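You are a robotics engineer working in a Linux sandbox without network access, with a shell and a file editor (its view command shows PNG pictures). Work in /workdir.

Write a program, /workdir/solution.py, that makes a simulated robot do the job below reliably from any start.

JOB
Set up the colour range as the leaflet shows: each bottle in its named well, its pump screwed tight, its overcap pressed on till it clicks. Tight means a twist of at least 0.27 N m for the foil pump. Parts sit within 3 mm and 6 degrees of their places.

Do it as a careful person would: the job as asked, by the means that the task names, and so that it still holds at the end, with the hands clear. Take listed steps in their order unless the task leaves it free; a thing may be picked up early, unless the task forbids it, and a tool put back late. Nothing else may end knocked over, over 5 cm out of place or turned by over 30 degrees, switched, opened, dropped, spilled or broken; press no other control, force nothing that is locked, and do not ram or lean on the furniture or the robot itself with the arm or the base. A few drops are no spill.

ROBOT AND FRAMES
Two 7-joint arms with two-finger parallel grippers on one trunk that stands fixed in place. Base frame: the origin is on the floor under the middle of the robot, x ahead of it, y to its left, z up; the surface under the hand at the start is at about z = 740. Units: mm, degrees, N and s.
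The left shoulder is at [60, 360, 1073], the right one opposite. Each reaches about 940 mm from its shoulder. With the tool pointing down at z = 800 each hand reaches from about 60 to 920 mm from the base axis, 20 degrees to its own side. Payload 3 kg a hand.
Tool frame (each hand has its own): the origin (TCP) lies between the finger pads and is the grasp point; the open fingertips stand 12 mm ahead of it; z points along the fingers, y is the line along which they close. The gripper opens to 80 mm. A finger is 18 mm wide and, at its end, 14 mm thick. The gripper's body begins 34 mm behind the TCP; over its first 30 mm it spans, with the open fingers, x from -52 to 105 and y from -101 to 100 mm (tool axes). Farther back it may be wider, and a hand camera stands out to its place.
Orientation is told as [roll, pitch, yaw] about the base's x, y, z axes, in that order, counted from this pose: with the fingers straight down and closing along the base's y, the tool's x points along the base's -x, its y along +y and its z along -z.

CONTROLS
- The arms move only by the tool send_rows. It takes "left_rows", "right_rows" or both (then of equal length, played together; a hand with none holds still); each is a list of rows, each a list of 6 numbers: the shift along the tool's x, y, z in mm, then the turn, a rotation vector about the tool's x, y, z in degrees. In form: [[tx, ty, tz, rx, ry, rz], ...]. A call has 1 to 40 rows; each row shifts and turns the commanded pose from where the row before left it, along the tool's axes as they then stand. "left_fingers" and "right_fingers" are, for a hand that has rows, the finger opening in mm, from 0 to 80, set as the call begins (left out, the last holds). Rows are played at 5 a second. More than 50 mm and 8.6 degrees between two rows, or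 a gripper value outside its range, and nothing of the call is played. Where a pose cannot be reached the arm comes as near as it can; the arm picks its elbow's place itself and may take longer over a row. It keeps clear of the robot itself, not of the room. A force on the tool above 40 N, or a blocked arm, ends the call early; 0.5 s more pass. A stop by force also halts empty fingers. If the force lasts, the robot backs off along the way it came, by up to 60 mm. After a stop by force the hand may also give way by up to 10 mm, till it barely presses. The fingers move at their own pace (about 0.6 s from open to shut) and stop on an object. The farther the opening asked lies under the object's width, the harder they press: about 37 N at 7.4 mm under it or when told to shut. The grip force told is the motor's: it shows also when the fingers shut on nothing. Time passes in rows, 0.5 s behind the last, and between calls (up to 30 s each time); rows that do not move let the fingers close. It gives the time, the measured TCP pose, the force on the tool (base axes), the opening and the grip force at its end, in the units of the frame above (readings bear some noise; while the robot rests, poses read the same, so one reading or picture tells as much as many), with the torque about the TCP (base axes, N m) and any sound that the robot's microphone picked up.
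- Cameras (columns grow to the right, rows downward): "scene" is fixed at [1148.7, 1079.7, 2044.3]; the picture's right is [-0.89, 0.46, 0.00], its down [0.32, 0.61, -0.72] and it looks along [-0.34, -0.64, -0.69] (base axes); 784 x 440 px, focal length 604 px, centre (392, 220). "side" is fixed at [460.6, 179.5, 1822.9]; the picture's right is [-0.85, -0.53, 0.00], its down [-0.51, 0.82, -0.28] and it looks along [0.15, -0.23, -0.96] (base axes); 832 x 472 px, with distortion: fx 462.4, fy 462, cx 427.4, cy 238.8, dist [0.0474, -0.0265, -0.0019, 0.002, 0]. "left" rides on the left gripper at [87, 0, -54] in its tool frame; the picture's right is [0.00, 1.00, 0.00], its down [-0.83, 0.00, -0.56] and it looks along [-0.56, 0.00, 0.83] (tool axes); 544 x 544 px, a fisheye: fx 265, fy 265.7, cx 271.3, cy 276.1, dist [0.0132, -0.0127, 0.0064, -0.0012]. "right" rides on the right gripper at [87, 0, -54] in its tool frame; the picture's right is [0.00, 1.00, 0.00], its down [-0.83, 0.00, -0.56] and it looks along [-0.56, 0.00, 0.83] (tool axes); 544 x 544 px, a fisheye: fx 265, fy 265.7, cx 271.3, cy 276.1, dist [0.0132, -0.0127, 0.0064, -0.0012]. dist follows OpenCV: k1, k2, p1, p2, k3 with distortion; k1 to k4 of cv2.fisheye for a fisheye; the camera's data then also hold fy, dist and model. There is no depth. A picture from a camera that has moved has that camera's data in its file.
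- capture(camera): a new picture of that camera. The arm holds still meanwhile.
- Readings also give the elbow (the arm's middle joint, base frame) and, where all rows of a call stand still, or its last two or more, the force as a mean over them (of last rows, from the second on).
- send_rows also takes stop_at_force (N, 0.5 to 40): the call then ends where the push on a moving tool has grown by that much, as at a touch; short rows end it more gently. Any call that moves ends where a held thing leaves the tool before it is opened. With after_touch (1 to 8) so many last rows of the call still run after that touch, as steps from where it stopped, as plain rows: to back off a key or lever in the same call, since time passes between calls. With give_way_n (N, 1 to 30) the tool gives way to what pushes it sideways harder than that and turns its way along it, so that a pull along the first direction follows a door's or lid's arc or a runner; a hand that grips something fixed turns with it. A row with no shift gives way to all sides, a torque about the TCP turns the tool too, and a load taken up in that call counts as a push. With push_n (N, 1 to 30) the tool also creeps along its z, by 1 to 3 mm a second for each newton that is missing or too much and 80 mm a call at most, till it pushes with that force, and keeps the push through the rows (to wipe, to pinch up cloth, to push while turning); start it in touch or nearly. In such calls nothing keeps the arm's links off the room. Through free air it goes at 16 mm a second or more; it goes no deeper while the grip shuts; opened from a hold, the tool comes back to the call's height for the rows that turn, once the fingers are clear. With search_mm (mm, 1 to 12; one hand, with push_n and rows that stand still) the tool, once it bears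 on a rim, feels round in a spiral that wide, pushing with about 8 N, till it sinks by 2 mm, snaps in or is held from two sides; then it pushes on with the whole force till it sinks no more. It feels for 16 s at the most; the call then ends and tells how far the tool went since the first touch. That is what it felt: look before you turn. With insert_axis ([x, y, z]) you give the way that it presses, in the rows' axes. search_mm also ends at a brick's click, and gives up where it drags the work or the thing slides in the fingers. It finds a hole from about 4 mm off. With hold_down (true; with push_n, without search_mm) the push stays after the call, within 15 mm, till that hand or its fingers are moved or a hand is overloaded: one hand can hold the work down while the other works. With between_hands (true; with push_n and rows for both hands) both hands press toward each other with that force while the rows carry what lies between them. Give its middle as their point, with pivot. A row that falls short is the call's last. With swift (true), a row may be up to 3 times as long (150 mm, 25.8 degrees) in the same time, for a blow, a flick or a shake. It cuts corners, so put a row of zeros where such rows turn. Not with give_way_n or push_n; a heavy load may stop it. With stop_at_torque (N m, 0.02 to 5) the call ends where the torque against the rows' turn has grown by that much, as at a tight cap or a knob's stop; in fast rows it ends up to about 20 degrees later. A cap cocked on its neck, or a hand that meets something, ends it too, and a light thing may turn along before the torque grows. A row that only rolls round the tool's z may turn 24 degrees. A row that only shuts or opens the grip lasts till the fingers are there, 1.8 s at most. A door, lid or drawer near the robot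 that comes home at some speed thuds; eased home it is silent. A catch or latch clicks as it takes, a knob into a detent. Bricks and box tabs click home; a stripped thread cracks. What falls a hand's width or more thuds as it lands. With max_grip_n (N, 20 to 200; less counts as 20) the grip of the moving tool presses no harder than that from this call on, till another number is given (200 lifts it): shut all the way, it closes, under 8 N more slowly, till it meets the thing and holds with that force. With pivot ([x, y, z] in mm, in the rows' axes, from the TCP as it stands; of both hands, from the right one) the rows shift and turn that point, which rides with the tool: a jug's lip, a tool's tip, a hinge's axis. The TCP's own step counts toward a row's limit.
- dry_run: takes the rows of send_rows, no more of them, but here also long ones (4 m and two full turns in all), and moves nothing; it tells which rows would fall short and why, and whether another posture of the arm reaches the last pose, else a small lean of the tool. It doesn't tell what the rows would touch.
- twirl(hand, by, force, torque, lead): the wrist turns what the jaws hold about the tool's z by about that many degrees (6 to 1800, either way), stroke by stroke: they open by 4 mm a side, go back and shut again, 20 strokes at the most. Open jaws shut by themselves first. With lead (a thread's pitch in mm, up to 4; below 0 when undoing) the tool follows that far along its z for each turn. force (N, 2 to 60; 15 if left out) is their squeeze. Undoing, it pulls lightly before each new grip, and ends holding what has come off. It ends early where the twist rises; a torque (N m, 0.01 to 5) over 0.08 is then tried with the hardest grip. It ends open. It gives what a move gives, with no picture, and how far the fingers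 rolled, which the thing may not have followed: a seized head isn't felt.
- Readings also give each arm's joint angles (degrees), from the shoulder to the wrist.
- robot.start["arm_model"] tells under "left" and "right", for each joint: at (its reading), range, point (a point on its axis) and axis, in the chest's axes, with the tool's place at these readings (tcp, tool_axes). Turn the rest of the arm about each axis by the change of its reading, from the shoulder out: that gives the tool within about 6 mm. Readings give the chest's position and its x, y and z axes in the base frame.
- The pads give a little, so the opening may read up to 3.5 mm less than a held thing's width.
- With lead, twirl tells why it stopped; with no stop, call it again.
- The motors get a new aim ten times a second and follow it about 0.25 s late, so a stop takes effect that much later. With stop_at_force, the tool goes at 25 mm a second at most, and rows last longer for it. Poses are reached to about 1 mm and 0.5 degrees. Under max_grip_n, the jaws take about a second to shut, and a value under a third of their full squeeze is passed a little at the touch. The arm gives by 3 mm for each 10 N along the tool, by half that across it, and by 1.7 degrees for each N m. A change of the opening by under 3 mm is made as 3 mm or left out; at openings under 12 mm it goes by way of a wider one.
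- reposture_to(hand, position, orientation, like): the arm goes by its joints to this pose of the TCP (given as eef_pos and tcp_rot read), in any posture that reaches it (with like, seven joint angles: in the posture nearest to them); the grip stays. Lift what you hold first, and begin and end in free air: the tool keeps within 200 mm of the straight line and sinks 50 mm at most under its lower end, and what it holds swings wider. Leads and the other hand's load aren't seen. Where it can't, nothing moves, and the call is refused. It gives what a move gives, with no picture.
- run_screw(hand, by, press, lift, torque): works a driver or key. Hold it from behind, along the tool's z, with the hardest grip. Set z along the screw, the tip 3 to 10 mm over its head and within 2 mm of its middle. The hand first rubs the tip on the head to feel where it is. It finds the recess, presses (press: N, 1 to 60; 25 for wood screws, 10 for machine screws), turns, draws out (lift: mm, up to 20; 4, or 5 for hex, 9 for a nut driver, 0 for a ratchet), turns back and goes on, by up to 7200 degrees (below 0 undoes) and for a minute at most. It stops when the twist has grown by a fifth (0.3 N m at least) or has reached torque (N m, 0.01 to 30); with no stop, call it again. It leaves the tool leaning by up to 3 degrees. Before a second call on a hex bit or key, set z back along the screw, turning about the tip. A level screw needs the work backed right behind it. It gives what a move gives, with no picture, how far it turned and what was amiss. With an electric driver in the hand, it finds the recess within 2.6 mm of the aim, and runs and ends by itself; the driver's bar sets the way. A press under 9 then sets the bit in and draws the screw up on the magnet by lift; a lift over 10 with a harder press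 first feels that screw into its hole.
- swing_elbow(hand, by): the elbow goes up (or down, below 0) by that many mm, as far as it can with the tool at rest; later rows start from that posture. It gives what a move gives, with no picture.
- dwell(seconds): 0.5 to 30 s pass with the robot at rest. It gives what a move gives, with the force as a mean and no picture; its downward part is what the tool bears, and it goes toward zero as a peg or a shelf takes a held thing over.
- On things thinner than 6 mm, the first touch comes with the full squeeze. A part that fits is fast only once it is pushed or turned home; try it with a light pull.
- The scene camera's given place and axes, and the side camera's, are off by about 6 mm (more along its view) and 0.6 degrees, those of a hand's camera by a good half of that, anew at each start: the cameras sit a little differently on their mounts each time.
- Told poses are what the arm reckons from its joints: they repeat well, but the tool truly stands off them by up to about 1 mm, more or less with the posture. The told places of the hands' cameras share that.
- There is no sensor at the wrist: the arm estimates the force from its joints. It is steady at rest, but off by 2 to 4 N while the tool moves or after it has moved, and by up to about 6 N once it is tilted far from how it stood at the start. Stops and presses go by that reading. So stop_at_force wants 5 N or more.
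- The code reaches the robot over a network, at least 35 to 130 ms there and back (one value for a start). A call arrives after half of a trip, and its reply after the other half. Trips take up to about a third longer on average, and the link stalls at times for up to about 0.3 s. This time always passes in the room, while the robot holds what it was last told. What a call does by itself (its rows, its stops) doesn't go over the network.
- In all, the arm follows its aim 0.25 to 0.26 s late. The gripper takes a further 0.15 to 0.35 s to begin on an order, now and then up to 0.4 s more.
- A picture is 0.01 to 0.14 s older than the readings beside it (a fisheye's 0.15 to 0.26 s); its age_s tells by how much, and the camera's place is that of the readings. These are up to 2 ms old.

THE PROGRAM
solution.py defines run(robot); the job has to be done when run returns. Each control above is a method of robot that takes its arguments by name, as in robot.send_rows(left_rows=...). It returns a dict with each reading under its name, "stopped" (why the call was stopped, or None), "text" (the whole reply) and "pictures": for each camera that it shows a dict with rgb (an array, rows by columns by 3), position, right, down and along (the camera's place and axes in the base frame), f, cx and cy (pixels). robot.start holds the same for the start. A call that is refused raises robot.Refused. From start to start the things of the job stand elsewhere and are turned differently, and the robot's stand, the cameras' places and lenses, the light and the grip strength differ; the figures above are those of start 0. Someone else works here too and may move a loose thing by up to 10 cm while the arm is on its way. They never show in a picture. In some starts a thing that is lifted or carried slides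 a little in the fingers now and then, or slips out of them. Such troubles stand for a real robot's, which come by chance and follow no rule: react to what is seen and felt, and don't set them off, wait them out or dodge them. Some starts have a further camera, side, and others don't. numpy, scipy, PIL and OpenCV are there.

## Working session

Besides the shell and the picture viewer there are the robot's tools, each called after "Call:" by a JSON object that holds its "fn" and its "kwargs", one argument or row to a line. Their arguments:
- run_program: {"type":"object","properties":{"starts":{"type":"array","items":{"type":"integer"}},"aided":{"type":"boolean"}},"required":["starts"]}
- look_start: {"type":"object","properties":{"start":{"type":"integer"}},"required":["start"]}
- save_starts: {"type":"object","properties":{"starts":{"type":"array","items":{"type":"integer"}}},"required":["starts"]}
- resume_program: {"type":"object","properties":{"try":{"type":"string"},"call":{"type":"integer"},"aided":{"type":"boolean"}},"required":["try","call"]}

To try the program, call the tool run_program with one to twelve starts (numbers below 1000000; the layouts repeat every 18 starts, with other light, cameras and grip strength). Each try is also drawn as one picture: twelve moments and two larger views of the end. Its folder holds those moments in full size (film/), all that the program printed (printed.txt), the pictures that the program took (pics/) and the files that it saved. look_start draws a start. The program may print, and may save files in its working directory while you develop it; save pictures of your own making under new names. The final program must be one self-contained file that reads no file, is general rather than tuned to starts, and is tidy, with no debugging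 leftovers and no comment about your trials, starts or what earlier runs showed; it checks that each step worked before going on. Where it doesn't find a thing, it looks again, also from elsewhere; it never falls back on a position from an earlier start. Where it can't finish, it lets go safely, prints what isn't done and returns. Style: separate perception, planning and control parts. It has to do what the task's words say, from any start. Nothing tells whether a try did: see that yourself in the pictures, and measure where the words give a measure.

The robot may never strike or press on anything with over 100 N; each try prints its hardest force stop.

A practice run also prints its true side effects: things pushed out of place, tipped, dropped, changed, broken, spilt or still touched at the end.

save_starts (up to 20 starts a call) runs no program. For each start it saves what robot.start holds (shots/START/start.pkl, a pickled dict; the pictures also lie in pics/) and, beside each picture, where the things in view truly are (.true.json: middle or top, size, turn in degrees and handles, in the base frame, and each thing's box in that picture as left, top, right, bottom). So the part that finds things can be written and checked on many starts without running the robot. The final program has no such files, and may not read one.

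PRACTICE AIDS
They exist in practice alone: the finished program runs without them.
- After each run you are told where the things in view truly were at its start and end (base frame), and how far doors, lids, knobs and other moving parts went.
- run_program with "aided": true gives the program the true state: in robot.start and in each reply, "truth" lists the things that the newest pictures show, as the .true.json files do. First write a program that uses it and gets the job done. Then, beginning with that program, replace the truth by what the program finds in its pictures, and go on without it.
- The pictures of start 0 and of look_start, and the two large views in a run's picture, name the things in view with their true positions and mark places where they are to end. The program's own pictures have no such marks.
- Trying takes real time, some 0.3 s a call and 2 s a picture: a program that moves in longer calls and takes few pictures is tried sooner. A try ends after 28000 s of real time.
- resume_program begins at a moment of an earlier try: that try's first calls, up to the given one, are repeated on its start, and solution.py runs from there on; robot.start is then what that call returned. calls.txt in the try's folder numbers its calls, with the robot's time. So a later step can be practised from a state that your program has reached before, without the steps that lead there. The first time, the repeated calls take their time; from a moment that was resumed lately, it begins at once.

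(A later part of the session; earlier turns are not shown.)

Call:
{"fn": "run_program", "kwargs": {
  "starts": [100,101,102,103,104,105,106,107,108,109,110,111],
  "aided": true
}}

```text
start 100: the program ran to its end; ended at 1371 s after 962 calls; force stops 0; side effects: none; picture: runs/033_start100/film.png
truly, at the start (base frame, mm): display bottle middle [549.0, 85.0, 812.0], turned -104.0 degrees; display bottle middle [655.0, 293.0, 812.0], turned -36.0 degrees; display bottle middle [698.0, 183.0, 812.0], turned -168.0 degrees; display bottle middle [722.0, 46.0, 812.0], turned 2.0 degrees; display bottle middle [695.0, 424.0, 759.0], turned -10.0 degrees; foil pump middle [537.0, -276.0, 829.0], turned -90.0 degrees; pump overcap middle [695.0, 133.0, 761.0], turned -115.0 degrees; foil pump middle [537.0, -326.0, 829.0], turned -90.0 degrees; pump overcap middle [464.0, 125.0, 761.0], turned 75.0 degrees; foil pump middle [537.0, -376.0, 829.0], turned -90.0 degrees; pump overcap middle [505.0, -44.0, 761.0], turned 78.0 degrees; foil pump middle [537.0, -426.0, 829.0], turned -90.0 degrees; pump overcap middle [503.0, 169.0, 761.0], turned -105.0 degrees; foil pump middle [537.0, -476.0, 829.0], turned -90.0 degrees; pump overcap middle [566.0, -171.0, 761.0], turned 56.0 degrees; first foil pump head middle [537.0, -276.0, 901.0], slid to -0.0 (shut 0.0, open 5.0)
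truly, at the end (base frame, mm): display bottle middle [656.0, 49.0, 820.0], turned 144.0 degrees; display bottle middle [656.0, -15.0, 820.0], turned -157.0 degrees; display bottle middle [656.0, -79.0, 820.0], turned 77.0 degrees; display bottle middle [656.0, -143.0, 820.0], turned -133.0 degrees; display bottle middle [656.0, -207.0, 820.0], turned 115.0 degrees; foil pump middle [656.0, 49.0, 831.0], turned -46.0 degrees; pump overcap middle [656.0, -79.0, 901.0], turned -158.0 degrees; foil pump middle [656.0, -15.0, 831.0], turned 62.0 degrees; pump overcap middle [656.0, 49.0, 901.0], turned 74.0 degrees; foil pump middle [656.0, -207.0, 831.0], turned 21.0 degrees; pump overcap middle [656.0, -143.0, 901.0], turned 179.0 degrees; foil pump middle [656.0, -79.0, 831.0], turned -1.0 degrees; pump overcap middle [656.0, -15.0, 901.0], turned -165.0 degrees; foil pump middle [656.0, -143.0, 831.0], turned 44.0 degrees; pump hanger middle [537.0, -376.0, 808.0], turned -90.0 degrees
truly, parts that move: first foil pump head slides from 0 (shut) to 5 (open) mm: -0 at the start, -0 to -0 on the way, -0 at the end; third foil pump head slides from 0 (shut) to 5 (open) mm: -0 at the start, -0 to -0 on the way, -0 at the end; fourth foil pump head slides from 0 (shut) to 5 (open) mm: -0 at the start, -0 to -0 on the way, -0 at the end; second foil pump head slides from 0 (shut) to 5 (open) mm: -0 at the start, -0 to -0 on the way, -0 at the end; fifth foil pump head slides from 0 (shut) to 5 (open) mm: -0 at the start, -0 to -0 on the way, -0 at the end
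The colour range is set up.

start 101: the program ran to its end; ended at 1445 s after 982 calls; force stops 1, the hardest at 40 N; side effects: none; picture: runs/033_start101/film.png
truly, at the start (base frame, mm): display bottle middle [677.0, 139.0, 812.0], turned 94.0 degrees; display bottle middle [488.0, -54.0, 812.0], turned 160.0 degrees; display bottle middle [459.0, 472.0, 758.0], turned 180.0 degrees; display bottle middle [691.0, 360.0, 812.0], turned 70.0 degrees; display bottle middle [619.0, 369.0, 812.0], turned -11.0 degrees; foil pump middle [487.0, -226.0, 829.0], turned -90.0 degrees; pump overcap middle [556.0, 268.0, 761.0], turned -90.0 degrees; foil pump middle [487.0, -276.0, 829.0], turned -90.0 degrees; pump overcap middle [431.0, 311.0, 761.0], turned 103.0 degrees; foil pump middle [487.0, -326.0, 829.0], turned -90.0 degrees; pump overcap middle [595.0, 241.0, 761.0], turned -42.0 degrees; foil pump middle [487.0, -376.0, 829.0], turned -90.0 degrees; pump overcap middle [412.0, 173.0, 761.0], turned -174.0 degrees; foil pump middle [487.0, -426.0, 829.0], turned -90.0 degrees; pump overcap middle [408.0, -97.0, 761.0], turned 123.0 degrees; first foil pump head middle [487.0, -226.0, 901.0], slid to -0.0 (shut 0.0, open 5.0)
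truly, at the end (base frame, mm): display bottle middle [605.0, 99.0, 820.0], turned -49.0 degrees; display bottle middle [606.0, 35.0, 820.0], turned 81.0 degrees; display bottle middle [606.0, -30.0, 820.0], turned 56.0 degrees; display bottle middle [605.0, -93.0, 820.0], turned -94.0 degrees; display bottle middle [605.0, -157.0, 820.0], turned -129.0 degrees; foil pump middle [605.0, 99.0, 831.0], turned -72.0 degrees; pump overcap middle [605.0, -157.0, 901.0], turned -123.0 degrees; foil pump middle [606.0, 35.0, 831.0], turned -20.0 degrees; pump overcap middle [606.0, 35.0, 901.0], turned -61.0 degrees; foil pump middle [606.0, -30.0, 831.0], turned 69.0 degrees; pump overcap middle [605.0, -93.0, 901.0], turned -90.0 degrees; foil pump middle [605.0, -157.0, 831.0], turned -23.0 degrees; pump overcap middle [605.0, 99.0, 901.0], turned 113.0 degrees; foil pump middle [605.0, -93.0, 831.0], turned 61.0 degrees; pump overcap middle [606.0, -30.0, 901.0], turned -60.0 degrees; pump hanger middle [487.0, -326.0, 808.0], turned -90.0 degrees
truly, parts that move: first foil pump head slides from 0 (shut) to 5 (open) mm: -0 at the start, -0 to -0 on the way, -0 at the end; third foil pump head slides from 0 (shut) to 5 (open) mm: -0 at the start, -0 to -0 on the way, -0 at the end; fifth foil pump head slides from 0 (shut) to 5 (open) mm: -0 at the start, -0 to -0 on the way, -0 at the end; second foil pump head slides from 0 (shut) to 5 (open) mm: -0 at the start, -0 to -0 on the way, -0 at the end; fourth foil pump head slides from 0 (shut) to 5 (open) mm: -0 at the start, -0 to -0 on the way, -0 at the end
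The colour range is set up.

start 102: the program ran to its end; ended at 1466 s after 980 calls; force stops 0; side effects: none; picture: runs/033_start102/film.png
truly, at the start (base frame, mm): display bottle middle [484.0, 229.0, 812.0], turned 62.0 degrees; display bottle middle [748.0, 363.0, 812.0], turned -67.0 degrees; display bottle middle [512.0, 78.0, 812.0], turned 73.0 degrees; display bottle middle [475.0, 395.0, 812.0], turned 149.0 degrees; display bottle middle [551.0, 409.0, 812.0], turned -137.0 degrees; foil pump middle [537.0, -226.0, 829.0], turned -90.0 degrees; pump overcap middle [451.0, 132.0, 761.0], turned -122.0 degrees; foil pump middle [537.0, -276.0, 829.0], turned -90.0 degrees; pump overcap middle [681.0, 313.0, 761.0], turned -109.0 degrees; foil pump middle [537.0, -326.0, 829.0], turned -90.0 degrees; pump overcap middle [686.0, 356.0, 761.0], turned 74.0 degrees; foil pump middle [537.0, -376.0, 829.0], turned -90.0 degrees; pump overcap middle [502.0, -81.0, 761.0], turned 65.0 degrees; foil pump middle [537.0, -426.0, 829.0], turned -90.0 degrees; pump overcap middle [526.0, 155.0, 761.0], turned -56.0 degrees; second foil pump head middle [537.0, -276.0, 901.0], slid to -0.0 (shut 0.0, open 5.0)
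truly, at the end (base frame, mm): display bottle middle [657.0, 99.0, 820.0], turned -61.0 degrees; display bottle middle [656.0, 35.0, 820.0], turned 171.0 degrees; display bottle middle [657.0, -29.0, 820.0], turned -52.0 degrees; display bottle middle [655.0, -94.0, 820.0], turned 11.0 degrees; display bottle middle [656.0, -158.0, 820.0], turned 101.0 degrees; foil pump middle [657.0, 99.0, 831.0], turned 75.0 degrees; pump overcap middle [657.0, 99.0, 901.0], turned -60.0 degrees; foil pump middle [656.0, 35.0, 831.0], turned 45.0 degrees; pump overcap middle [657.0, -29.0, 901.0], turned 166.0 degrees; foil pump middle [657.0, -29.0, 831.0], turned 40.0 degrees; pump overcap middle [655.0, -94.0, 901.0], turned 60.0 degrees; foil pump middle [656.0, -158.0, 831.0], turned -21.0 degrees; pump overcap middle [656.0, -158.0, 901.0], turned -70.0 degrees; foil pump middle [655.0, -94.0, 831.0], turned 101.0 degrees; pump overcap middle [656.0, 35.0, 901.0], turned -59.0 degrees
truly, parts that move: second foil pump head slides from 0 (shut) to 5 (open) mm: -0 at the start, -0 to -0 on the way, -0 at the end; first foil pump head slides from 0 (shut) to 5 (open) mm: -0 at the start, -0 to -0 on the way, -0 at the end; third foil pump head slides from 0 (shut) to 5 (open) mm: -0 at the start, -0 to -0 on the way, -0 at the end; fifth foil pump head slides from 0 (shut) to 5 (open) mm: -0 at the start, -0 to -0 on the way, -0 at the end; fourth foil pump head slides from 0 (shut) to 5 (open) mm: -0 at the start, -0 to -0 on the way, -0 at the end
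the overcap slipped out of the left hand; trying anew
The colour range is set up.

start 103: the program ran to its end; ended at 1567 s after 1061 calls; force stops 7, the hardest at 43 N; side effects: none; picture: runs/033_start103/film.png
truly, at the start (base frame, mm): display bottle middle [622.0, 242.0, 812.0], turned 73.0 degrees; display bottle middle [533.0, 258.0, 812.0], turned -62.0 degrees; display bottle middle [678.0, -43.0, 812.0], turned -100.0 degrees; display bottle middle [685.0, 200.0, 812.0], turned 104.0 degrees; display bottle middle [539.0, 199.0, 812.0], turned 97.0 degrees; foil pump middle [487.0, -326.0, 829.0], turned -90.0 degrees; pump overcap middle [474.0, 288.0, 761.0], turned 152.0 degrees; foil pump middle [487.0, -376.0, 829.0], turned -90.0 degrees; pump overcap middle [689.0, 151.0, 761.0], turned -5.0 degrees; foil pump middle [487.0, -426.0, 829.0], turned -90.0 degrees; pump overcap middle [420.0, 48.0, 761.0], turned 0.0 degrees; foil pump middle [487.0, -476.0, 829.0], turned -90.0 degrees; pump overcap middle [582.0, 101.0, 761.0], turned 177.0 degrees; foil pump middle [487.0, -526.0, 829.0], turned -90.0 degrees; pump overcap middle [483.0, 0.0, 761.0], turned 127.0 degrees; first foil pump head middle [487.0, -326.0, 901.0], slid to -0.0 (shut 0.0, open 5.0)
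truly, at the end (base frame, mm): display bottle middle [605.0, -2.0, 820.0], turned -56.0 degrees; display bottle middle [605.0, -67.0, 820.0], turned -171.0 degrees; display bottle middle [605.0, -130.0, 820.0], turned -86.0 degrees; display bottle middle [605.0, -193.0, 820.0], turned 60.0 degrees; display bottle middle [606.0, -258.0, 820.0], turned -28.0 degrees; foil pump middle [605.0, -2.0, 831.0], turned -88.0 degrees; pump overcap middle [605.0, -2.0, 901.0], turned 108.0 degrees; foil pump middle [606.0, -258.0, 831.0], turned -64.0 degrees; pump overcap middle [605.0, -67.0, 901.0], turned -45.0 degrees; foil pump middle [605.0, -67.0, 831.0], turned 152.0 degrees; pump overcap middle [605.0, -130.0, 901.0], turned -40.0 degrees; foil pump middle [605.0, -130.0, 831.0], turned 121.0 degrees; pump overcap middle [606.0, -258.0, 901.0], turned 170.0 degrees; foil pump middle [605.0, -193.0, 831.0], turned 60.0 degrees; pump overcap middle [605.0, -193.0, 901.0], turned -105.0 degrees; pump hanger middle [487.0, -426.0, 808.0], turned -90.0 degrees
truly, parts that move: first foil pump head slides from 0 (shut) to 5 (open) mm: -0 at the start, -0 to -0 on the way, -0 at the end; third foil pump head slides from 0 (shut) to 5 (open) mm: -0 at the start, -0 to -0 on the way, -0 at the end; fourth foil pump head slides from 0 (shut) to 5 (open) mm: -0 at the start, -0 to -0 on the way, -0 at the end; fifth foil pump head slides from 0 (shut) to 5 (open) mm: -0 at the start, -0 to -0 on the way, -0 at the end; second foil pump head slides from 0 (shut) to 5 (open) mm: -0 at the start, -0 to -0 on the way, -0 at the end
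The colour range is set up.

start 104: the program ran to its end; ended at 1548 s after 1077 calls; force stops 1, the hardest at 45 N; side effects: none; picture: runs/033_start104/film.png
truly, at the start (base frame, mm): display bottle middle [516.0, 98.0, 812.0], turned 141.0 degrees; display bottle middle [475.0, 393.0, 812.0], turned 168.0 degrees; display bottle middle [430.0, -9.0, 812.0], turned 15.0 degrees; display bottle middle [572.0, 216.0, 812.0], turned 14.0 degrees; display bottle middle [776.0, 260.0, 759.0], turned 98.0 degrees; foil pump middle [487.0, -226.0, 829.0], turned -90.0 degrees; pump overcap middle [425.0, 406.0, 761.0], turned 139.0 degrees; foil pump middle [487.0, -276.0, 829.0], turned -90.0 degrees; pump overcap middle [412.0, 309.0, 761.0], turned 177.0 degrees; foil pump middle [487.0, -326.0, 829.0], turned -90.0 degrees; pump overcap middle [434.0, 86.0, 761.0], turned 1.0 degrees; foil pump middle [487.0, -376.0, 829.0], turned -90.0 degrees; pump overcap middle [684.0, 319.0, 761.0], turned 81.0 degrees; foil pump middle [487.0, -426.0, 829.0], turned -90.0 degrees; pump overcap middle [671.0, 32.0, 761.0], turned -57.0 degrees; first foil pump head middle [487.0, -226.0, 901.0], slid to -0.0 (shut 0.0, open 5.0)
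truly, at the end (base frame, mm): display bottle middle [606.0, 99.0, 820.0], turned 43.0 degrees; display bottle middle [606.0, 36.0, 820.0], turned -21.0 degrees; display bottle middle [606.0, -30.0, 820.0], turned -94.0 degrees; display bottle middle [605.0, -93.0, 820.0], turned -56.0 degrees; display bottle middle [605.0, -157.0, 820.0], turned -105.0 degrees; foil pump middle [606.0, 99.0, 831.0], turned -58.0 degrees; pump overcap middle [605.0, -93.0, 901.0], turned -104.0 degrees; foil pump middle [606.0, 36.0, 831.0], turned -84.0 degrees; pump overcap middle [606.0, -30.0, 901.0], turned -165.0 degrees; foil pump middle [606.0, -30.0, 831.0], turned 25.0 degrees; pump overcap middle [606.0, 36.0, 901.0], turned -60.0 degrees; foil pump middle [605.0, -157.0, 831.0], turned 48.0 degrees; pump overcap middle [606.0, 99.0, 901.0], turned 44.0 degrees; foil pump middle [605.0, -93.0, 831.0], turned 84.0 degrees; pump overcap middle [605.0, -157.0, 901.0], turned -35.0 degrees; pump hanger middle [487.0, -326.0, 808.0], turned -90.0 degrees
truly, parts that move: first foil pump head slides from 0 (shut) to 5 (open) mm: -0 at the start, -0 to -0 on the way, -0 at the end; third foil pump head slides from 0 (shut) to 5 (open) mm: -0 at the start, -0 to -0 on the way, -0 at the end; fifth foil pump head slides from 0 (shut) to 5 (open) mm: -0 at the start, -0 to -0 on the way, -0 at the end; second foil pump head slides from 0 (shut) to 5 (open) mm: -0 at the start, -0 to -0 on the way, -0 at the end; fourth foil pump head slides from 0 (shut) to 5 (open) mm: -0 at the start, -0 to -0 on the way, -0 at the end
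the overcap slipped out of the left hand; trying anew
The colour range is set up.

start 105: the program ran to its end; ended at 1452 s after 989 calls; force stops 0; side effects: none; picture: runs/033_start105/film.png
truly, at the start (base frame, mm): display bottle middle [577.0, 183.0, 812.0], turned -116.0 degrees; display bottle middle [806.0, 297.0, 812.0], turned 8.0 degrees; display bottle middle [618.0, 29.0, 812.0], turned -73.0 degrees; display bottle middle [633.0, 364.0, 812.0], turned 170.0 degrees; display bottle middle [530.0, 73.0, 812.0], turned 51.0 degrees; foil pump middle [587.0, -226.0, 829.0], turned -90.0 degrees; pump overcap middle [501.0, 166.0, 761.0], turned -49.0 degrees; foil pump middle [587.0, -276.0, 829.0], turned -90.0 degrees; pump overcap middle [573.0, 366.0, 761.0], turned 108.0 degrees; foil pump middle [587.0, -326.0, 829.0], turned -90.0 degrees; pump overcap middle [503.0, 264.0, 761.0], turned -89.0 degrees; foil pump middle [587.0, -376.0, 829.0], turned -90.0 degrees; pump overcap middle [516.0, -135.0, 761.0], turned -88.0 degrees; foil pump middle [587.0, -426.0, 829.0], turned -90.0 degrees; pump overcap middle [509.0, 372.0, 761.0], turned -178.0 degrees; first foil pump head middle [587.0, -226.0, 901.0], slid to -0.0 (shut 0.0, open 5.0)
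truly, at the end (base frame, mm): display bottle middle [706.0, 100.0, 820.0], turned 169.0 degrees; display bottle middle [706.0, 35.0, 820.0], turned -117.0 degrees; display bottle middle [705.0, -29.0, 820.0], turned -154.0 degrees; display bottle middle [705.0, -93.0, 820.0], turned 55.0 degrees; display bottle middle [705.0, -157.0, 820.0], turned -82.0 degrees; foil pump middle [706.0, 100.0, 831.0], turned 70.0 degrees; pump overcap middle [705.0, -29.0, 901.0], turned -59.0 degrees; foil pump middle [706.0, 35.0, 831.0], turned 62.0 degrees; pump overcap middle [706.0, 100.0, 901.0], turned 75.0 degrees; foil pump middle [705.0, -29.0, 831.0], turned 91.0 degrees; pump overcap middle [705.0, -157.0, 901.0], turned -75.0 degrees; foil pump middle [705.0, -157.0, 831.0], turned 6.0 degrees; pump overcap middle [706.0, 35.0, 901.0], turned -59.0 degrees; foil pump middle [705.0, -93.0, 831.0], turned 26.0 degrees; pump overcap middle [705.0, -93.0, 901.0], turned -180.0 degrees
truly, parts that move: first foil pump head slides from 0 (shut) to 5 (open) mm: -0 at the start, -0 to -0 on the way, -0 at the end; third foil pump head slides from 0 (shut) to 5 (open) mm: -0 at the start, -0 to -0 on the way, -0 at the end; fifth foil pump head slides from 0 (shut) to 5 (open) mm: -0 at the start, -0 to -0 on the way, -0 at the end; second foil pump head slides from 0 (shut) to 5 (open) mm: -0 at the start, -0 to -0 on the way, -0 at the end; fourth foil pump head slides from 0 (shut) to 5 (open) mm: -0 at the start, -0 to -0 on the way, -0 at the end
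The colour range is set up.

start 106: the program ran to its end; ended at 1659 s after 1098 calls; force stops 1, the hardest at 44 N; side effects: none; picture: runs/033_start106/film.png
truly, at the start (base frame, mm): display bottle middle [545.0, -53.0, 812.0], turned 30.0 degrees; display bottle middle [487.0, 245.0, 812.0], turned -21.0 degrees; display bottle middle [516.0, 25.0, 812.0], turned 141.0 degrees; display bottle middle [621.0, 366.0, 812.0], turned 69.0 degrees; display bottle middle [824.0, 353.0, 758.0], turned -90.0 degrees; foil pump middle [537.0, -226.0, 829.0], turned -90.0 degrees; pump overcap middle [681.0, 163.0, 761.0], turned 27.0 degrees; foil pump middle [537.0, -276.0, 829.0], turned -90.0 degrees; pump overcap middle [850.0, 233.0, 752.0], turned 13.0 degrees; foil pump middle [537.0, -326.0, 829.0], turned -90.0 degrees; pump overcap middle [708.0, 357.0, 761.0], turned -14.0 degrees; foil pump middle [537.0, -376.0, 829.0], turned -90.0 degrees; pump overcap middle [521.0, 80.0, 761.0], turned 177.0 degrees; foil pump middle [537.0, -426.0, 829.0], turned -90.0 degrees; pump overcap middle [459.0, 401.0, 761.0], turned -19.0 degrees; first foil pump head middle [537.0, -226.0, 901.0], slid to -0.0 (shut 0.0, open 5.0)
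truly, at the end (base frame, mm): display bottle middle [656.0, 98.0, 820.0], turned -33.0 degrees; display bottle middle [656.0, 35.0, 820.0], turned -134.0 degrees; display bottle middle [655.0, -29.0, 820.0], turned 134.0 degrees; display bottle middle [656.0, -93.0, 820.0], turned -34.0 degrees; display bottle middle [655.0, -157.0, 820.0], turned 57.0 degrees; foil pump middle [656.0, 98.0, 831.0], turned 34.0 degrees; pump overcap middle [655.0, -157.0, 901.0], turned -137.0 degrees; foil pump middle [656.0, 35.0, 831.0], turned 67.0 degrees; pump overcap middle [656.0, 35.0, 901.0], turned 116.0 degrees; foil pump middle [655.0, -29.0, 831.0], turned -176.0 degrees; pump overcap middle [656.0, 98.0, 901.0], turned 67.0 degrees; foil pump middle [655.0, -157.0, 831.0], turned 5.0 degrees; pump overcap middle [655.0, -29.0, 901.0], turned -39.0 degrees; foil pump middle [656.0, -93.0, 831.0], turned 146.0 degrees; pump overcap middle [656.0, -93.0, 901.0], turned -54.0 degrees
truly, parts that move: first foil pump head slides from 0 (shut) to 5 (open) mm: -0 at the start, -0 to -0 on the way, -0 at the end; third foil pump head slides from 0 (shut) to 5 (open) mm: -0 at the start, -0 to -0 on the way, -0 at the end; fifth foil pump head slides from 0 (shut) to 5 (open) mm: -0 at the start, -0 to -0 on the way, -0 at the end; second foil pump head slides from 0 (shut) to 5 (open) mm: -0 at the start, -0 to -0 on the way, -0 at the end; fourth foil pump head slides from 0 (shut) to 5 (open) mm: -0 at the start, -0 to -0 on the way, -0 at the end
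the overcap is not where it was; trying anew
The colour range is set up.

start 107: the program ran to its end; ended at 1467 s after 976 calls; force stops 6, the hardest at 41 N; side effects: none; picture: runs/033_start107/film.png
truly, at the start (base frame, mm): display bottle middle [465.0, 83.0, 812.0], turned -112.0 degrees; display bottle middle [655.0, 185.0, 812.0], turned -18.0 degrees; display bottle middle [587.0, 202.0, 812.0], turned 146.0 degrees; display bottle middle [633.0, -3.0, 812.0], turned -142.0 degrees; display bottle middle [531.0, 128.0, 812.0], turned 92.0 degrees; foil pump middle [437.0, -326.0, 829.0], turned -90.0 degrees; pump overcap middle [613.0, 283.0, 761.0], turned 152.0 degrees; foil pump middle [437.0, -376.0, 829.0], turned -90.0 degrees; pump overcap middle [434.0, -78.0, 761.0], turned -164.0 degrees; foil pump middle [437.0, -426.0, 829.0], turned -90.0 degrees; pump overcap middle [604.0, 109.0, 761.0], turned -105.0 degrees; foil pump middle [437.0, -476.0, 829.0], turned -90.0 degrees; pump overcap middle [363.0, 218.0, 761.0], turned 161.0 degrees; foil pump middle [437.0, -526.0, 829.0], turned -90.0 degrees; pump overcap middle [452.0, -154.0, 761.0], turned -112.0 degrees; first foil pump head middle [437.0, -326.0, 901.0], slid to -0.0 (shut 0.0, open 5.0)
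truly, at the end (base frame, mm): display bottle middle [555.0, -1.0, 820.0], turned -113.0 degrees; display bottle middle [556.0, -65.0, 820.0], turned -147.0 degrees; display bottle middle [556.0, -130.0, 820.0], turned 27.0 degrees; display bottle middle [555.0, -194.0, 820.0], turned 69.0 degrees; display bottle middle [555.0, -258.0, 820.0], turned 120.0 degrees; foil pump middle [555.0, -1.0, 831.0], turned 138.0 degrees; pump overcap middle [555.0, -1.0, 901.0], turned 90.0 degrees; foil pump middle [555.0, -258.0, 831.0], turned -168.0 degrees; pump overcap middle [555.0, -194.0, 901.0], turned -15.0 degrees; foil pump middle [556.0, -65.0, 831.0], turned 89.0 degrees; pump overcap middle [556.0, -130.0, 901.0], turned -179.0 degrees; foil pump middle [556.0, -130.0, 831.0], turned -22.0 degrees; pump overcap middle [556.0, -65.0, 901.0], turned -60.0 degrees; foil pump middle [555.0, -194.0, 831.0], turned -57.0 degrees; pump overcap middle [555.0, -258.0, 901.0], turned -82.0 degrees; second foil pump head middle [555.0, -258.0, 903.0], slid to -0.0 (shut 0.0, open 5.0)
truly, parts that move: first foil pump head slides from 0 (shut) to 5 (open) mm: -0 at the start, -0 to -0 on the way, -0 at the end; third foil pump head slides from 0 (shut) to 5 (open) mm: -0 at the start, -0 to -0 on the way, -0 at the end; fourth foil pump head slides from 0 (shut) to 5 (open) mm: -0 at the start, -0 to -0 on the way, -0 at the end; fifth foil pump head slides from 0 (shut) to 5 (open) mm: -0 at the start, -0 to -0 on the way, -0 at the end; second foil pump head slides from 0 (shut) to 5 (open) mm: -0 at the start, -0 to -0 on the way, -0 at the end
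The colour range is set up.

start 108: the program ran to its end; ended at 1852 s after 1278 calls; force stops 2, the hardest at 40 N; side effects: none; picture: runs/033_start108/film.png
truly, at the start (base frame, mm): display bottle middle [633.0, -92.0, 812.0], turned -48.0 degrees; display bottle middle [827.0, 231.0, 812.0], turned 168.0 degrees; display bottle middle [614.0, 64.0, 812.0], turned 41.0 degrees; display bottle middle [628.0, 195.0, 812.0], turned -173.0 degrees; display bottle middle [726.0, 289.0, 812.0], turned -144.0 degrees; foil pump middle [637.0, -226.0, 829.0], turned -90.0 degrees; pump overcap middle [547.0, 181.0, 761.0], turned 178.0 degrees; foil pump middle [637.0, -276.0, 829.0], turned -90.0 degrees; pump overcap middle [671.0, 78.0, 761.0], turned -53.0 degrees; foil pump middle [637.0, -326.0, 829.0], turned -90.0 degrees; pump overcap middle [742.0, 345.0, 761.0], turned -96.0 degrees; foil pump middle [637.0, -376.0, 829.0], turned -90.0 degrees; pump overcap middle [616.0, -27.0, 761.0], turned -142.0 degrees; foil pump middle [637.0, -426.0, 829.0], turned -90.0 degrees; pump overcap middle [788.0, 163.0, 761.0], turned -150.0 degrees; first foil pump head middle [637.0, -226.0, 901.0], slid to -0.0 (shut 0.0, open 5.0)
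truly, at the end (base frame, mm): display bottle middle [757.0, 99.0, 820.0], turned -140.0 degrees; display bottle middle [757.0, 35.0, 820.0], turned 6.0 degrees; display bottle middle [756.0, -30.0, 820.0], turned -80.0 degrees; display bottle middle [757.0, -93.0, 820.0], turned 27.0 degrees; display bottle middle [757.0, -157.0, 820.0], turned -27.0 degrees; foil pump middle [757.0, 99.0, 831.0], turned -47.0 degrees; pump overcap middle [757.0, 35.0, 901.0], turned -166.0 degrees; foil pump middle [757.0, 35.0, 831.0], turned 16.0 degrees; pump overcap middle [757.0, -157.0, 901.0], turned -43.0 degrees; foil pump middle [756.0, -30.0, 831.0], turned 1.0 degrees; pump overcap middle [756.0, -30.0, 901.0], turned 55.0 degrees; foil pump middle [757.0, -157.0, 831.0], turned -157.0 degrees; pump overcap middle [757.0, -93.0, 901.0], turned -165.0 degrees; foil pump middle [757.0, -93.0, 831.0], turned 20.0 degrees; pump overcap middle [757.0, 99.0, 901.0], turned 75.0 degrees
truly, parts that move: first foil pump head slides from 0 (shut) to 5 (open) mm: -0 at the start, -0 to -0 on the way, -0 at the end; third foil pump head slides from 0 (shut) to 5 (open) mm: -0 at the start, -0 to -0 on the way, -0 at the end; fifth foil pump head slides from 0 (shut) to 5 (open) mm: -0 at the start, -0 to -0 on the way, -0 at the end; second foil pump head slides from 0 (shut) to 5 (open) mm: -0 at the start, -0 to -0 on the way, -0 at the end; fourth foil pump head slides from 0 (shut) to 5 (open) mm: -0 at the start, -0 to -0 on the way, -0 at the end
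the overcap is not where it was; trying anew
the overcap slipped out of the left hand; trying anew
The colour range is set up.

start 109: the program ran to its end; ended at 1673 s after 1127 calls; force stops 2, the hardest at 40 N; side effects: none; picture: runs/033_start109/film.png
truly, at the start (base frame, mm): display bottle middle [585.0, -57.0, 812.0], turned -92.0 degrees; display bottle middle [857.0, 203.0, 812.0], turned 53.0 degrees; display bottle middle [751.0, 91.0, 812.0], turned 45.0 degrees; display bottle middle [837.0, -73.0, 812.0], turned -94.0 degrees; display bottle middle [679.0, 384.0, 758.0], turned -179.0 degrees; foil pump middle [637.0, -326.0, 829.0], turned -90.0 degrees; pump overcap middle [643.0, 38.0, 761.0], turned -65.0 degrees; foil pump middle [637.0, -376.0, 829.0], turned -90.0 degrees; pump overcap middle [748.0, 207.0, 761.0], turned 130.0 degrees; foil pump middle [637.0, -426.0, 829.0], turned -90.0 degrees; pump overcap middle [565.0, 160.0, 761.0], turned -80.0 degrees; foil pump middle [637.0, -476.0, 829.0], turned -90.0 degrees; pump overcap middle [603.0, 343.0, 752.0], turned 111.0 degrees; foil pump middle [637.0, -526.0, 829.0], turned -90.0 degrees; pump overcap middle [825.0, 107.0, 761.0], turned -151.0 degrees; first foil pump head middle [637.0, -326.0, 901.0], slid to -0.0 (shut 0.0, open 5.0)
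truly, at the end (base frame, mm): display bottle middle [755.0, -2.0, 820.0], turned -178.0 degrees; display bottle middle [755.0, -65.0, 820.0], turned -61.0 degrees; display bottle middle [755.0, -129.0, 820.0], turned -95.0 degrees; display bottle middle [755.0, -193.0, 820.0], turned 170.0 degrees; display bottle middle [756.0, -257.0, 820.0], turned -131.0 degrees; foil pump middle [755.0, -2.0, 831.0], turned -34.0 degrees; pump overcap middle [755.0, -65.0, 901.0], turned -140.0 degrees; foil pump middle [756.0, -257.0, 831.0], turned 122.0 degrees; pump overcap middle [755.0, -193.0, 901.0], turned 61.0 degrees; foil pump middle [755.0, -65.0, 831.0], turned 81.0 degrees; pump overcap middle [755.0, -2.0, 901.0], turned 105.0 degrees; foil pump middle [755.0, -129.0, 831.0], turned 18.0 degrees; pump overcap middle [755.0, -129.0, 901.0], turned 80.0 degrees; foil pump middle [755.0, -193.0, 831.0], turned 25.0 degrees; pump overcap middle [756.0, -257.0, 901.0], turned -122.0 degrees
truly, parts that move: first foil pump head slides from 0 (shut) to 5 (open) mm: -0 at the start, -0 to -0 on the way, -0 at the end; third foil pump head slides from 0 (shut) to 5 (open) mm: -0 at the start, -0 to -0 on the way, -0 at the end; fourth foil pump head slides from 0 (shut) to 5 (open) mm: -0 at the start, -0 to -0 on the way, -0 at the end; fifth foil pump head slides from 0 (shut) to 5 (open) mm: -0 at the start, -0 to -0 on the way, -0 at the end; second foil pump head slides from 0 (shut) to 5 (open) mm: -0 at the start, -0 to -0 on the way, -0 at the end
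the overcap is not where it was; trying anew
The colour range is set up.

start 110: the program ran to its end; ended at 2196 s after 1605 calls; force stops 0; side effects: none; picture: runs/033_start110/film.png
truly, at the start (base frame, mm): display bottle middle [811.0, 209.0, 812.0], turned 36.0 degrees; display bottle middle [828.0, 396.0, 812.0], turned 151.0 degrees; display bottle middle [560.0, 67.0, 812.0], turned -59.0 degrees; display bottle middle [713.0, 300.0, 812.0], turned 48.0 degrees; display bottle middle [560.0, 400.0, 812.0], turned 62.0 degrees; foil pump middle [637.0, -226.0, 829.0], turned -90.0 degrees; pump overcap middle [635.0, 134.0, 761.0], turned -73.0 degrees; foil pump middle [637.0, -276.0, 829.0], turned -90.0 degrees; pump overcap middle [784.0, 269.0, 761.0], turned 94.0 degrees; foil pump middle [637.0, -326.0, 829.0], turned -90.0 degrees; pump overcap middle [825.0, 125.0, 761.0], turned 131.0 degrees; foil pump middle [637.0, -376.0, 829.0], turned -90.0 degrees; pump overcap middle [620.0, 235.0, 761.0], turned -5.0 degrees; foil pump middle [637.0, -426.0, 829.0], turned -90.0 degrees; pump overcap middle [547.0, 244.0, 761.0], turned 179.0 degrees; first foil pump head middle [637.0, -226.0, 901.0], slid to -0.0 (shut 0.0, open 5.0)
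truly, at the end (base frame, mm): display bottle middle [756.0, 99.0, 820.0], turned -86.0 degrees; display bottle middle [756.0, 35.0, 820.0], turned -10.0 degrees; display bottle middle [756.0, -30.0, 820.0], turned 156.0 degrees; display bottle middle [756.0, -93.0, 820.0], turned -45.0 degrees; display bottle middle [755.0, -158.0, 820.0], turned 66.0 degrees; foil pump middle [756.0, 99.0, 831.0], turned 16.0 degrees; pump overcap middle [755.0, -158.0, 901.0], turned -75.0 degrees; foil pump middle [756.0, 35.0, 831.0], turned 25.0 degrees; pump overcap middle [756.0, 99.0, 901.0], turned 85.0 degrees; foil pump middle [756.0, -30.0, 831.0], turned 89.0 degrees; pump overcap middle [756.0, 35.0, 901.0], turned 64.0 degrees; foil pump middle [755.0, -158.0, 831.0], turned 102.0 degrees; pump overcap middle [756.0, -93.0, 901.0], turned -75.0 degrees; foil pump middle [756.0, -93.0, 831.0], turned 34.0 degrees; pump overcap middle [756.0, -30.0, 901.0], turned -165.0 degrees
truly, parts that move: first foil pump head slides from 0 (shut) to 5 (open) mm: -0 at the start, -0 to -0 on the way, -0 at the end; third foil pump head slides from 0 (shut) to 5 (open) mm: -0 at the start, -0 to -0 on the way, -0 at the end; fifth foil pump head slides from 0 (shut) to 5 (open) mm: -0 at the start, -0 to -0 on the way, -0 at the end; second foil pump head slides from 0 (shut) to 5 (open) mm: -0 at the start, -0 to -0 on the way, -0 at the end; fourth foil pump head slides from 0 (shut) to 5 (open) mm: -0 at the start, -0 to -0 on the way, -0 at the end
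the overcap is not where it was; trying anew
the overcap is not where it was; trying anew
the overcap is not where it was; trying anew
the overcap is not where it was; trying anew
the overcap is not where it was; trying anew
solution.py:1790: UserWarning: Gimbal lock detected. Setting third angle to zero since it is not possible to uniquely determine all angles.
  self.straighten(hand)
The colour range is set up.

start 111: the program ran to its end; ended at 1418 s after 985 calls; force stops 6, the hardest at 40 N; side effects: none; picture: runs/033_start111/film.png
truly, at the start (base frame, mm): display bottle middle [515.0, -237.0, 812.0], turned -166.0 degrees; display bottle middle [403.0, 243.0, 812.0], turned -48.0 degrees; display bottle middle [399.0, 117.0, 812.0], turned -131.0 degrees; display bottle middle [448.0, 41.0, 812.0], turned 9.0 degrees; display bottle middle [644.0, 299.0, 812.0], turned -171.0 degrees; foil pump middle [487.0, -326.0, 829.0], turned -90.0 degrees; pump overcap middle [599.0, 67.0, 761.0], turned -171.0 degrees; foil pump middle [487.0, -376.0, 829.0], turned -90.0 degrees; pump overcap middle [471.0, -81.0, 761.0], turned -130.0 degrees; foil pump middle [487.0, -426.0, 829.0], turned -90.0 degrees; pump overcap middle [518.0, -133.0, 761.0], turned 33.0 degrees; foil pump middle [487.0, -476.0, 829.0], turned -90.0 degrees; pump overcap middle [500.0, 111.0, 761.0], turned 137.0 degrees; foil pump middle [487.0, -526.0, 829.0], turned -90.0 degrees; pump overcap middle [425.0, -83.0, 761.0], turned -109.0 degrees; second foil pump head middle [487.0, -376.0, 901.0], slid to -0.0 (shut 0.0, open 5.0)
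truly, at the end (base frame, mm): display bottle middle [606.0, -1.0, 820.0], turned 109.0 degrees; display bottle middle [607.0, -66.0, 820.0], turned -157.0 degrees; display bottle middle [607.0, -129.0, 820.0], turned -106.0 degrees; display bottle middle [607.0, -193.0, 820.0], turned -142.0 degrees; display bottle middle [606.0, -257.0, 820.0], turned -3.0 degrees; foil pump middle [606.0, -1.0, 831.0], turned -40.0 degrees; pump overcap middle [606.0, -257.0, 901.0], turned 29.0 degrees; foil pump middle [606.0, -257.0, 831.0], turned -39.0 degrees; pump overcap middle [607.0, -193.0, 901.0], turned -165.0 degrees; foil pump middle [607.0, -66.0, 831.0], turned 40.0 degrees; pump overcap middle [607.0, -66.0, 901.0], turned 60.0 degrees; foil pump middle [607.0, -129.0, 831.0], turned 127.0 degrees; pump overcap middle [606.0, -1.0, 901.0], turned 119.0 degrees; foil pump middle [607.0, -193.0, 831.0], turned -16.0 degrees; pump overcap middle [607.0, -129.0, 901.0], turned -60.0 degrees; pump hanger middle [487.0, -426.0, 808.0], turned -90.0 degrees
truly, parts that move: second foil pump head slides from 0 (shut) to 5 (open) mm: -0 at the start, -0 to -0 on the way, -0 at the end; first foil pump head slides from 0 (shut) to 5 (open) mm: -0 at the start, -0 to -0 on the way, -0 at the end; third foil pump head slides from 0 (shut) to 5 (open) mm: -0 at the start, -0 to -0 on the way, -0 at the end; fourth foil pump head slides from 0 (shut) to 5 (open) mm: -0 at the start, -0 to -0 on the way, -0 at the end; fifth foil pump head slides from 0 (shut) to 5 (open) mm: -0 at the start, -0 to -0 on the way, -0 at the end
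the clear bottle is not where it was; trying anew
The colour range is set up.
```

```bash
cd /workdir; for s in 110; do grep -nE "^>|!!|vote|falls" runs/033_start$s/log.txt | awk -F: '$1>1000' | grep -A400 -m1 "fit_cap" | cut -c1-140 | head -90; done
```

```text
1062:> fit_cap blue
1063:>> orient overcap@[548.8, 243.9, 756.5]ax[-0.92, 0.06, -0.38]
1075:!! the overcap is not where it was; trying anew
1076:> search_near overcap@[548.8, 243.9, 756.5]ax[-0.92, 0.06, -0.38]
1099:>>> inspect overcap@[751.7, 36.2, 902.0]ax[0.0, 0.0, 1.0]
1113:>>> inspect overcap@[816.4, 59.2, 761.5]ax[0.18, 0.98, 0.0]
1125:>>> inspect overcap@[766.6, 67.9, 786.5]ax[0.14, 0.99, 0.0]
1137:>>> inspect overcap@[782.6, 426.9, 751.5]ax[-0.0, 1.0, 0.0]
1155:>>> inspect overcap@[724.2, 400.5, 764.0]ax[0.0, 0.0, 1.0]
1172:!! UNFOUND pump overcap [547.0, 244.0, 761.0] local [-207.4, 273.9, -14.0] tilt 88 yaw -180.0 [750.0, 773.0]
1173:> fit_cap blue
1210:>>> inspect overcap@[698.8, -271.8, 761.5]ax[0.31, -0.95, 0.0]
1225:>>> inspect overcap@[692.8, -194.6, 761.5]ax[-0.97, -0.24, 0.0]
1240:>>> inspect overcap@[714.2, 122.6, 786.5]ax[-0.03, -1.0, 0.0]
1257:>>> inspect overcap@[693.4, -218.1, 764.0]ax[0.0, 0.0, 1.0]
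1269:>>> inspect overcap@[698.0, -271.3, 764.0]ax[0.0, 0.0, 1.0]
1283:>>> inspect overcap@[696.1, -197.7, 764.0]ax[0.0, 0.0, 1.0]
1334:>>> inspect overcap@[772.6, 111.1, 789.0]ax[0.0, 0.0, 1.0]
1346:>>> inspect overcap@[691.8, -219.1, 764.0]ax[0.0, 0.0, 1.0]
1396:>>> inspect overcap@[553.0, 244.3, 761.5]ax[-1.0, 0.05, 0.0]
1413:!! found overcap@[545.1, 244.6, 761.5]ax[-1.0, 0.05, 0.0] local [-209.2, 274.5, -13.5] true-err [-1.9, 0.6, 0.5] tilt 88 yaw -180.0
1414:>> orient overcap@[545.1, 244.6, 761.5]ax[-1.0, 0.05, 0.0]
1426:   vote -0.35 2 truth says -1
1427:>> pick T(overcap@[546.1, 244.6, 761.5]ax[1.0, -0.05, -0.0] -> [755.1, -29.3, 902.0] left phi 68 cost 4.4)
1440:>> insert blue
1451:>>> let_stand blue
1456:>> press blue
1472:> fit_cap amber
1473:>> pick T(overcap@[620.4, 235.3, 761.5]ax[-1.0, 0.07, -0.0] -> [755.3, -93.3, 902.0] right phi -45 cost 1.7)
1486:>> insert amber
1497:>>> let_stand amber
1502:>> press amber
1516:> fit_cap clear
1517:>> pick T(overcap@[635.0, 134.0, 761.5]ax[-0.3, 0.95, -0.0] -> [755.5, -157.3, 902.0] right phi -90 cost 2.2)
1529:>> insert clear
1541:>>> let_stand clear
1546:>> press clear
1560:> fit_cap black
1561:>> pick T(overcap@[783.6, 269.9, 761.5]ax[0.07, -1.0, 0.0] -> [754.8, 98.7, 902.0] left phi -60 cost 1.7)
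1574:>> insert black
1585:>>> work_in black
1589:>>> let_stand black
1594:>> press black
1609:> fit_cap white
1610:>> lay_aside overcap@[579.1, -80.3, 761.5]ax[0.71, -0.71, -0.0] overcap@[754.9, 34.7, 902.0]ax[0.0, 0.0, 1.0]
1611:>>> pick T(overcap@[579.1, -80.3, 761.5]ax[0.71, -0.71, -0.0] -> [639.3, 280.4, 761.5] left phi -68 cost 5.7)
1623:>>> put_down overcap@[639.3, 280.4, 761.5]ax[1.0, 0.0, 0.0]
1634:>> pick T(overcap@[639.3, 280.4, 761.5]ax[1.0, 0.0, 0.0] -> [754.9, 34.7, 902.0] left phi -45 cost 3.2)
1647:>> insert white
1658:>>> let_stand white
1663:>> press white
1674:!! The colour range is set up.
```

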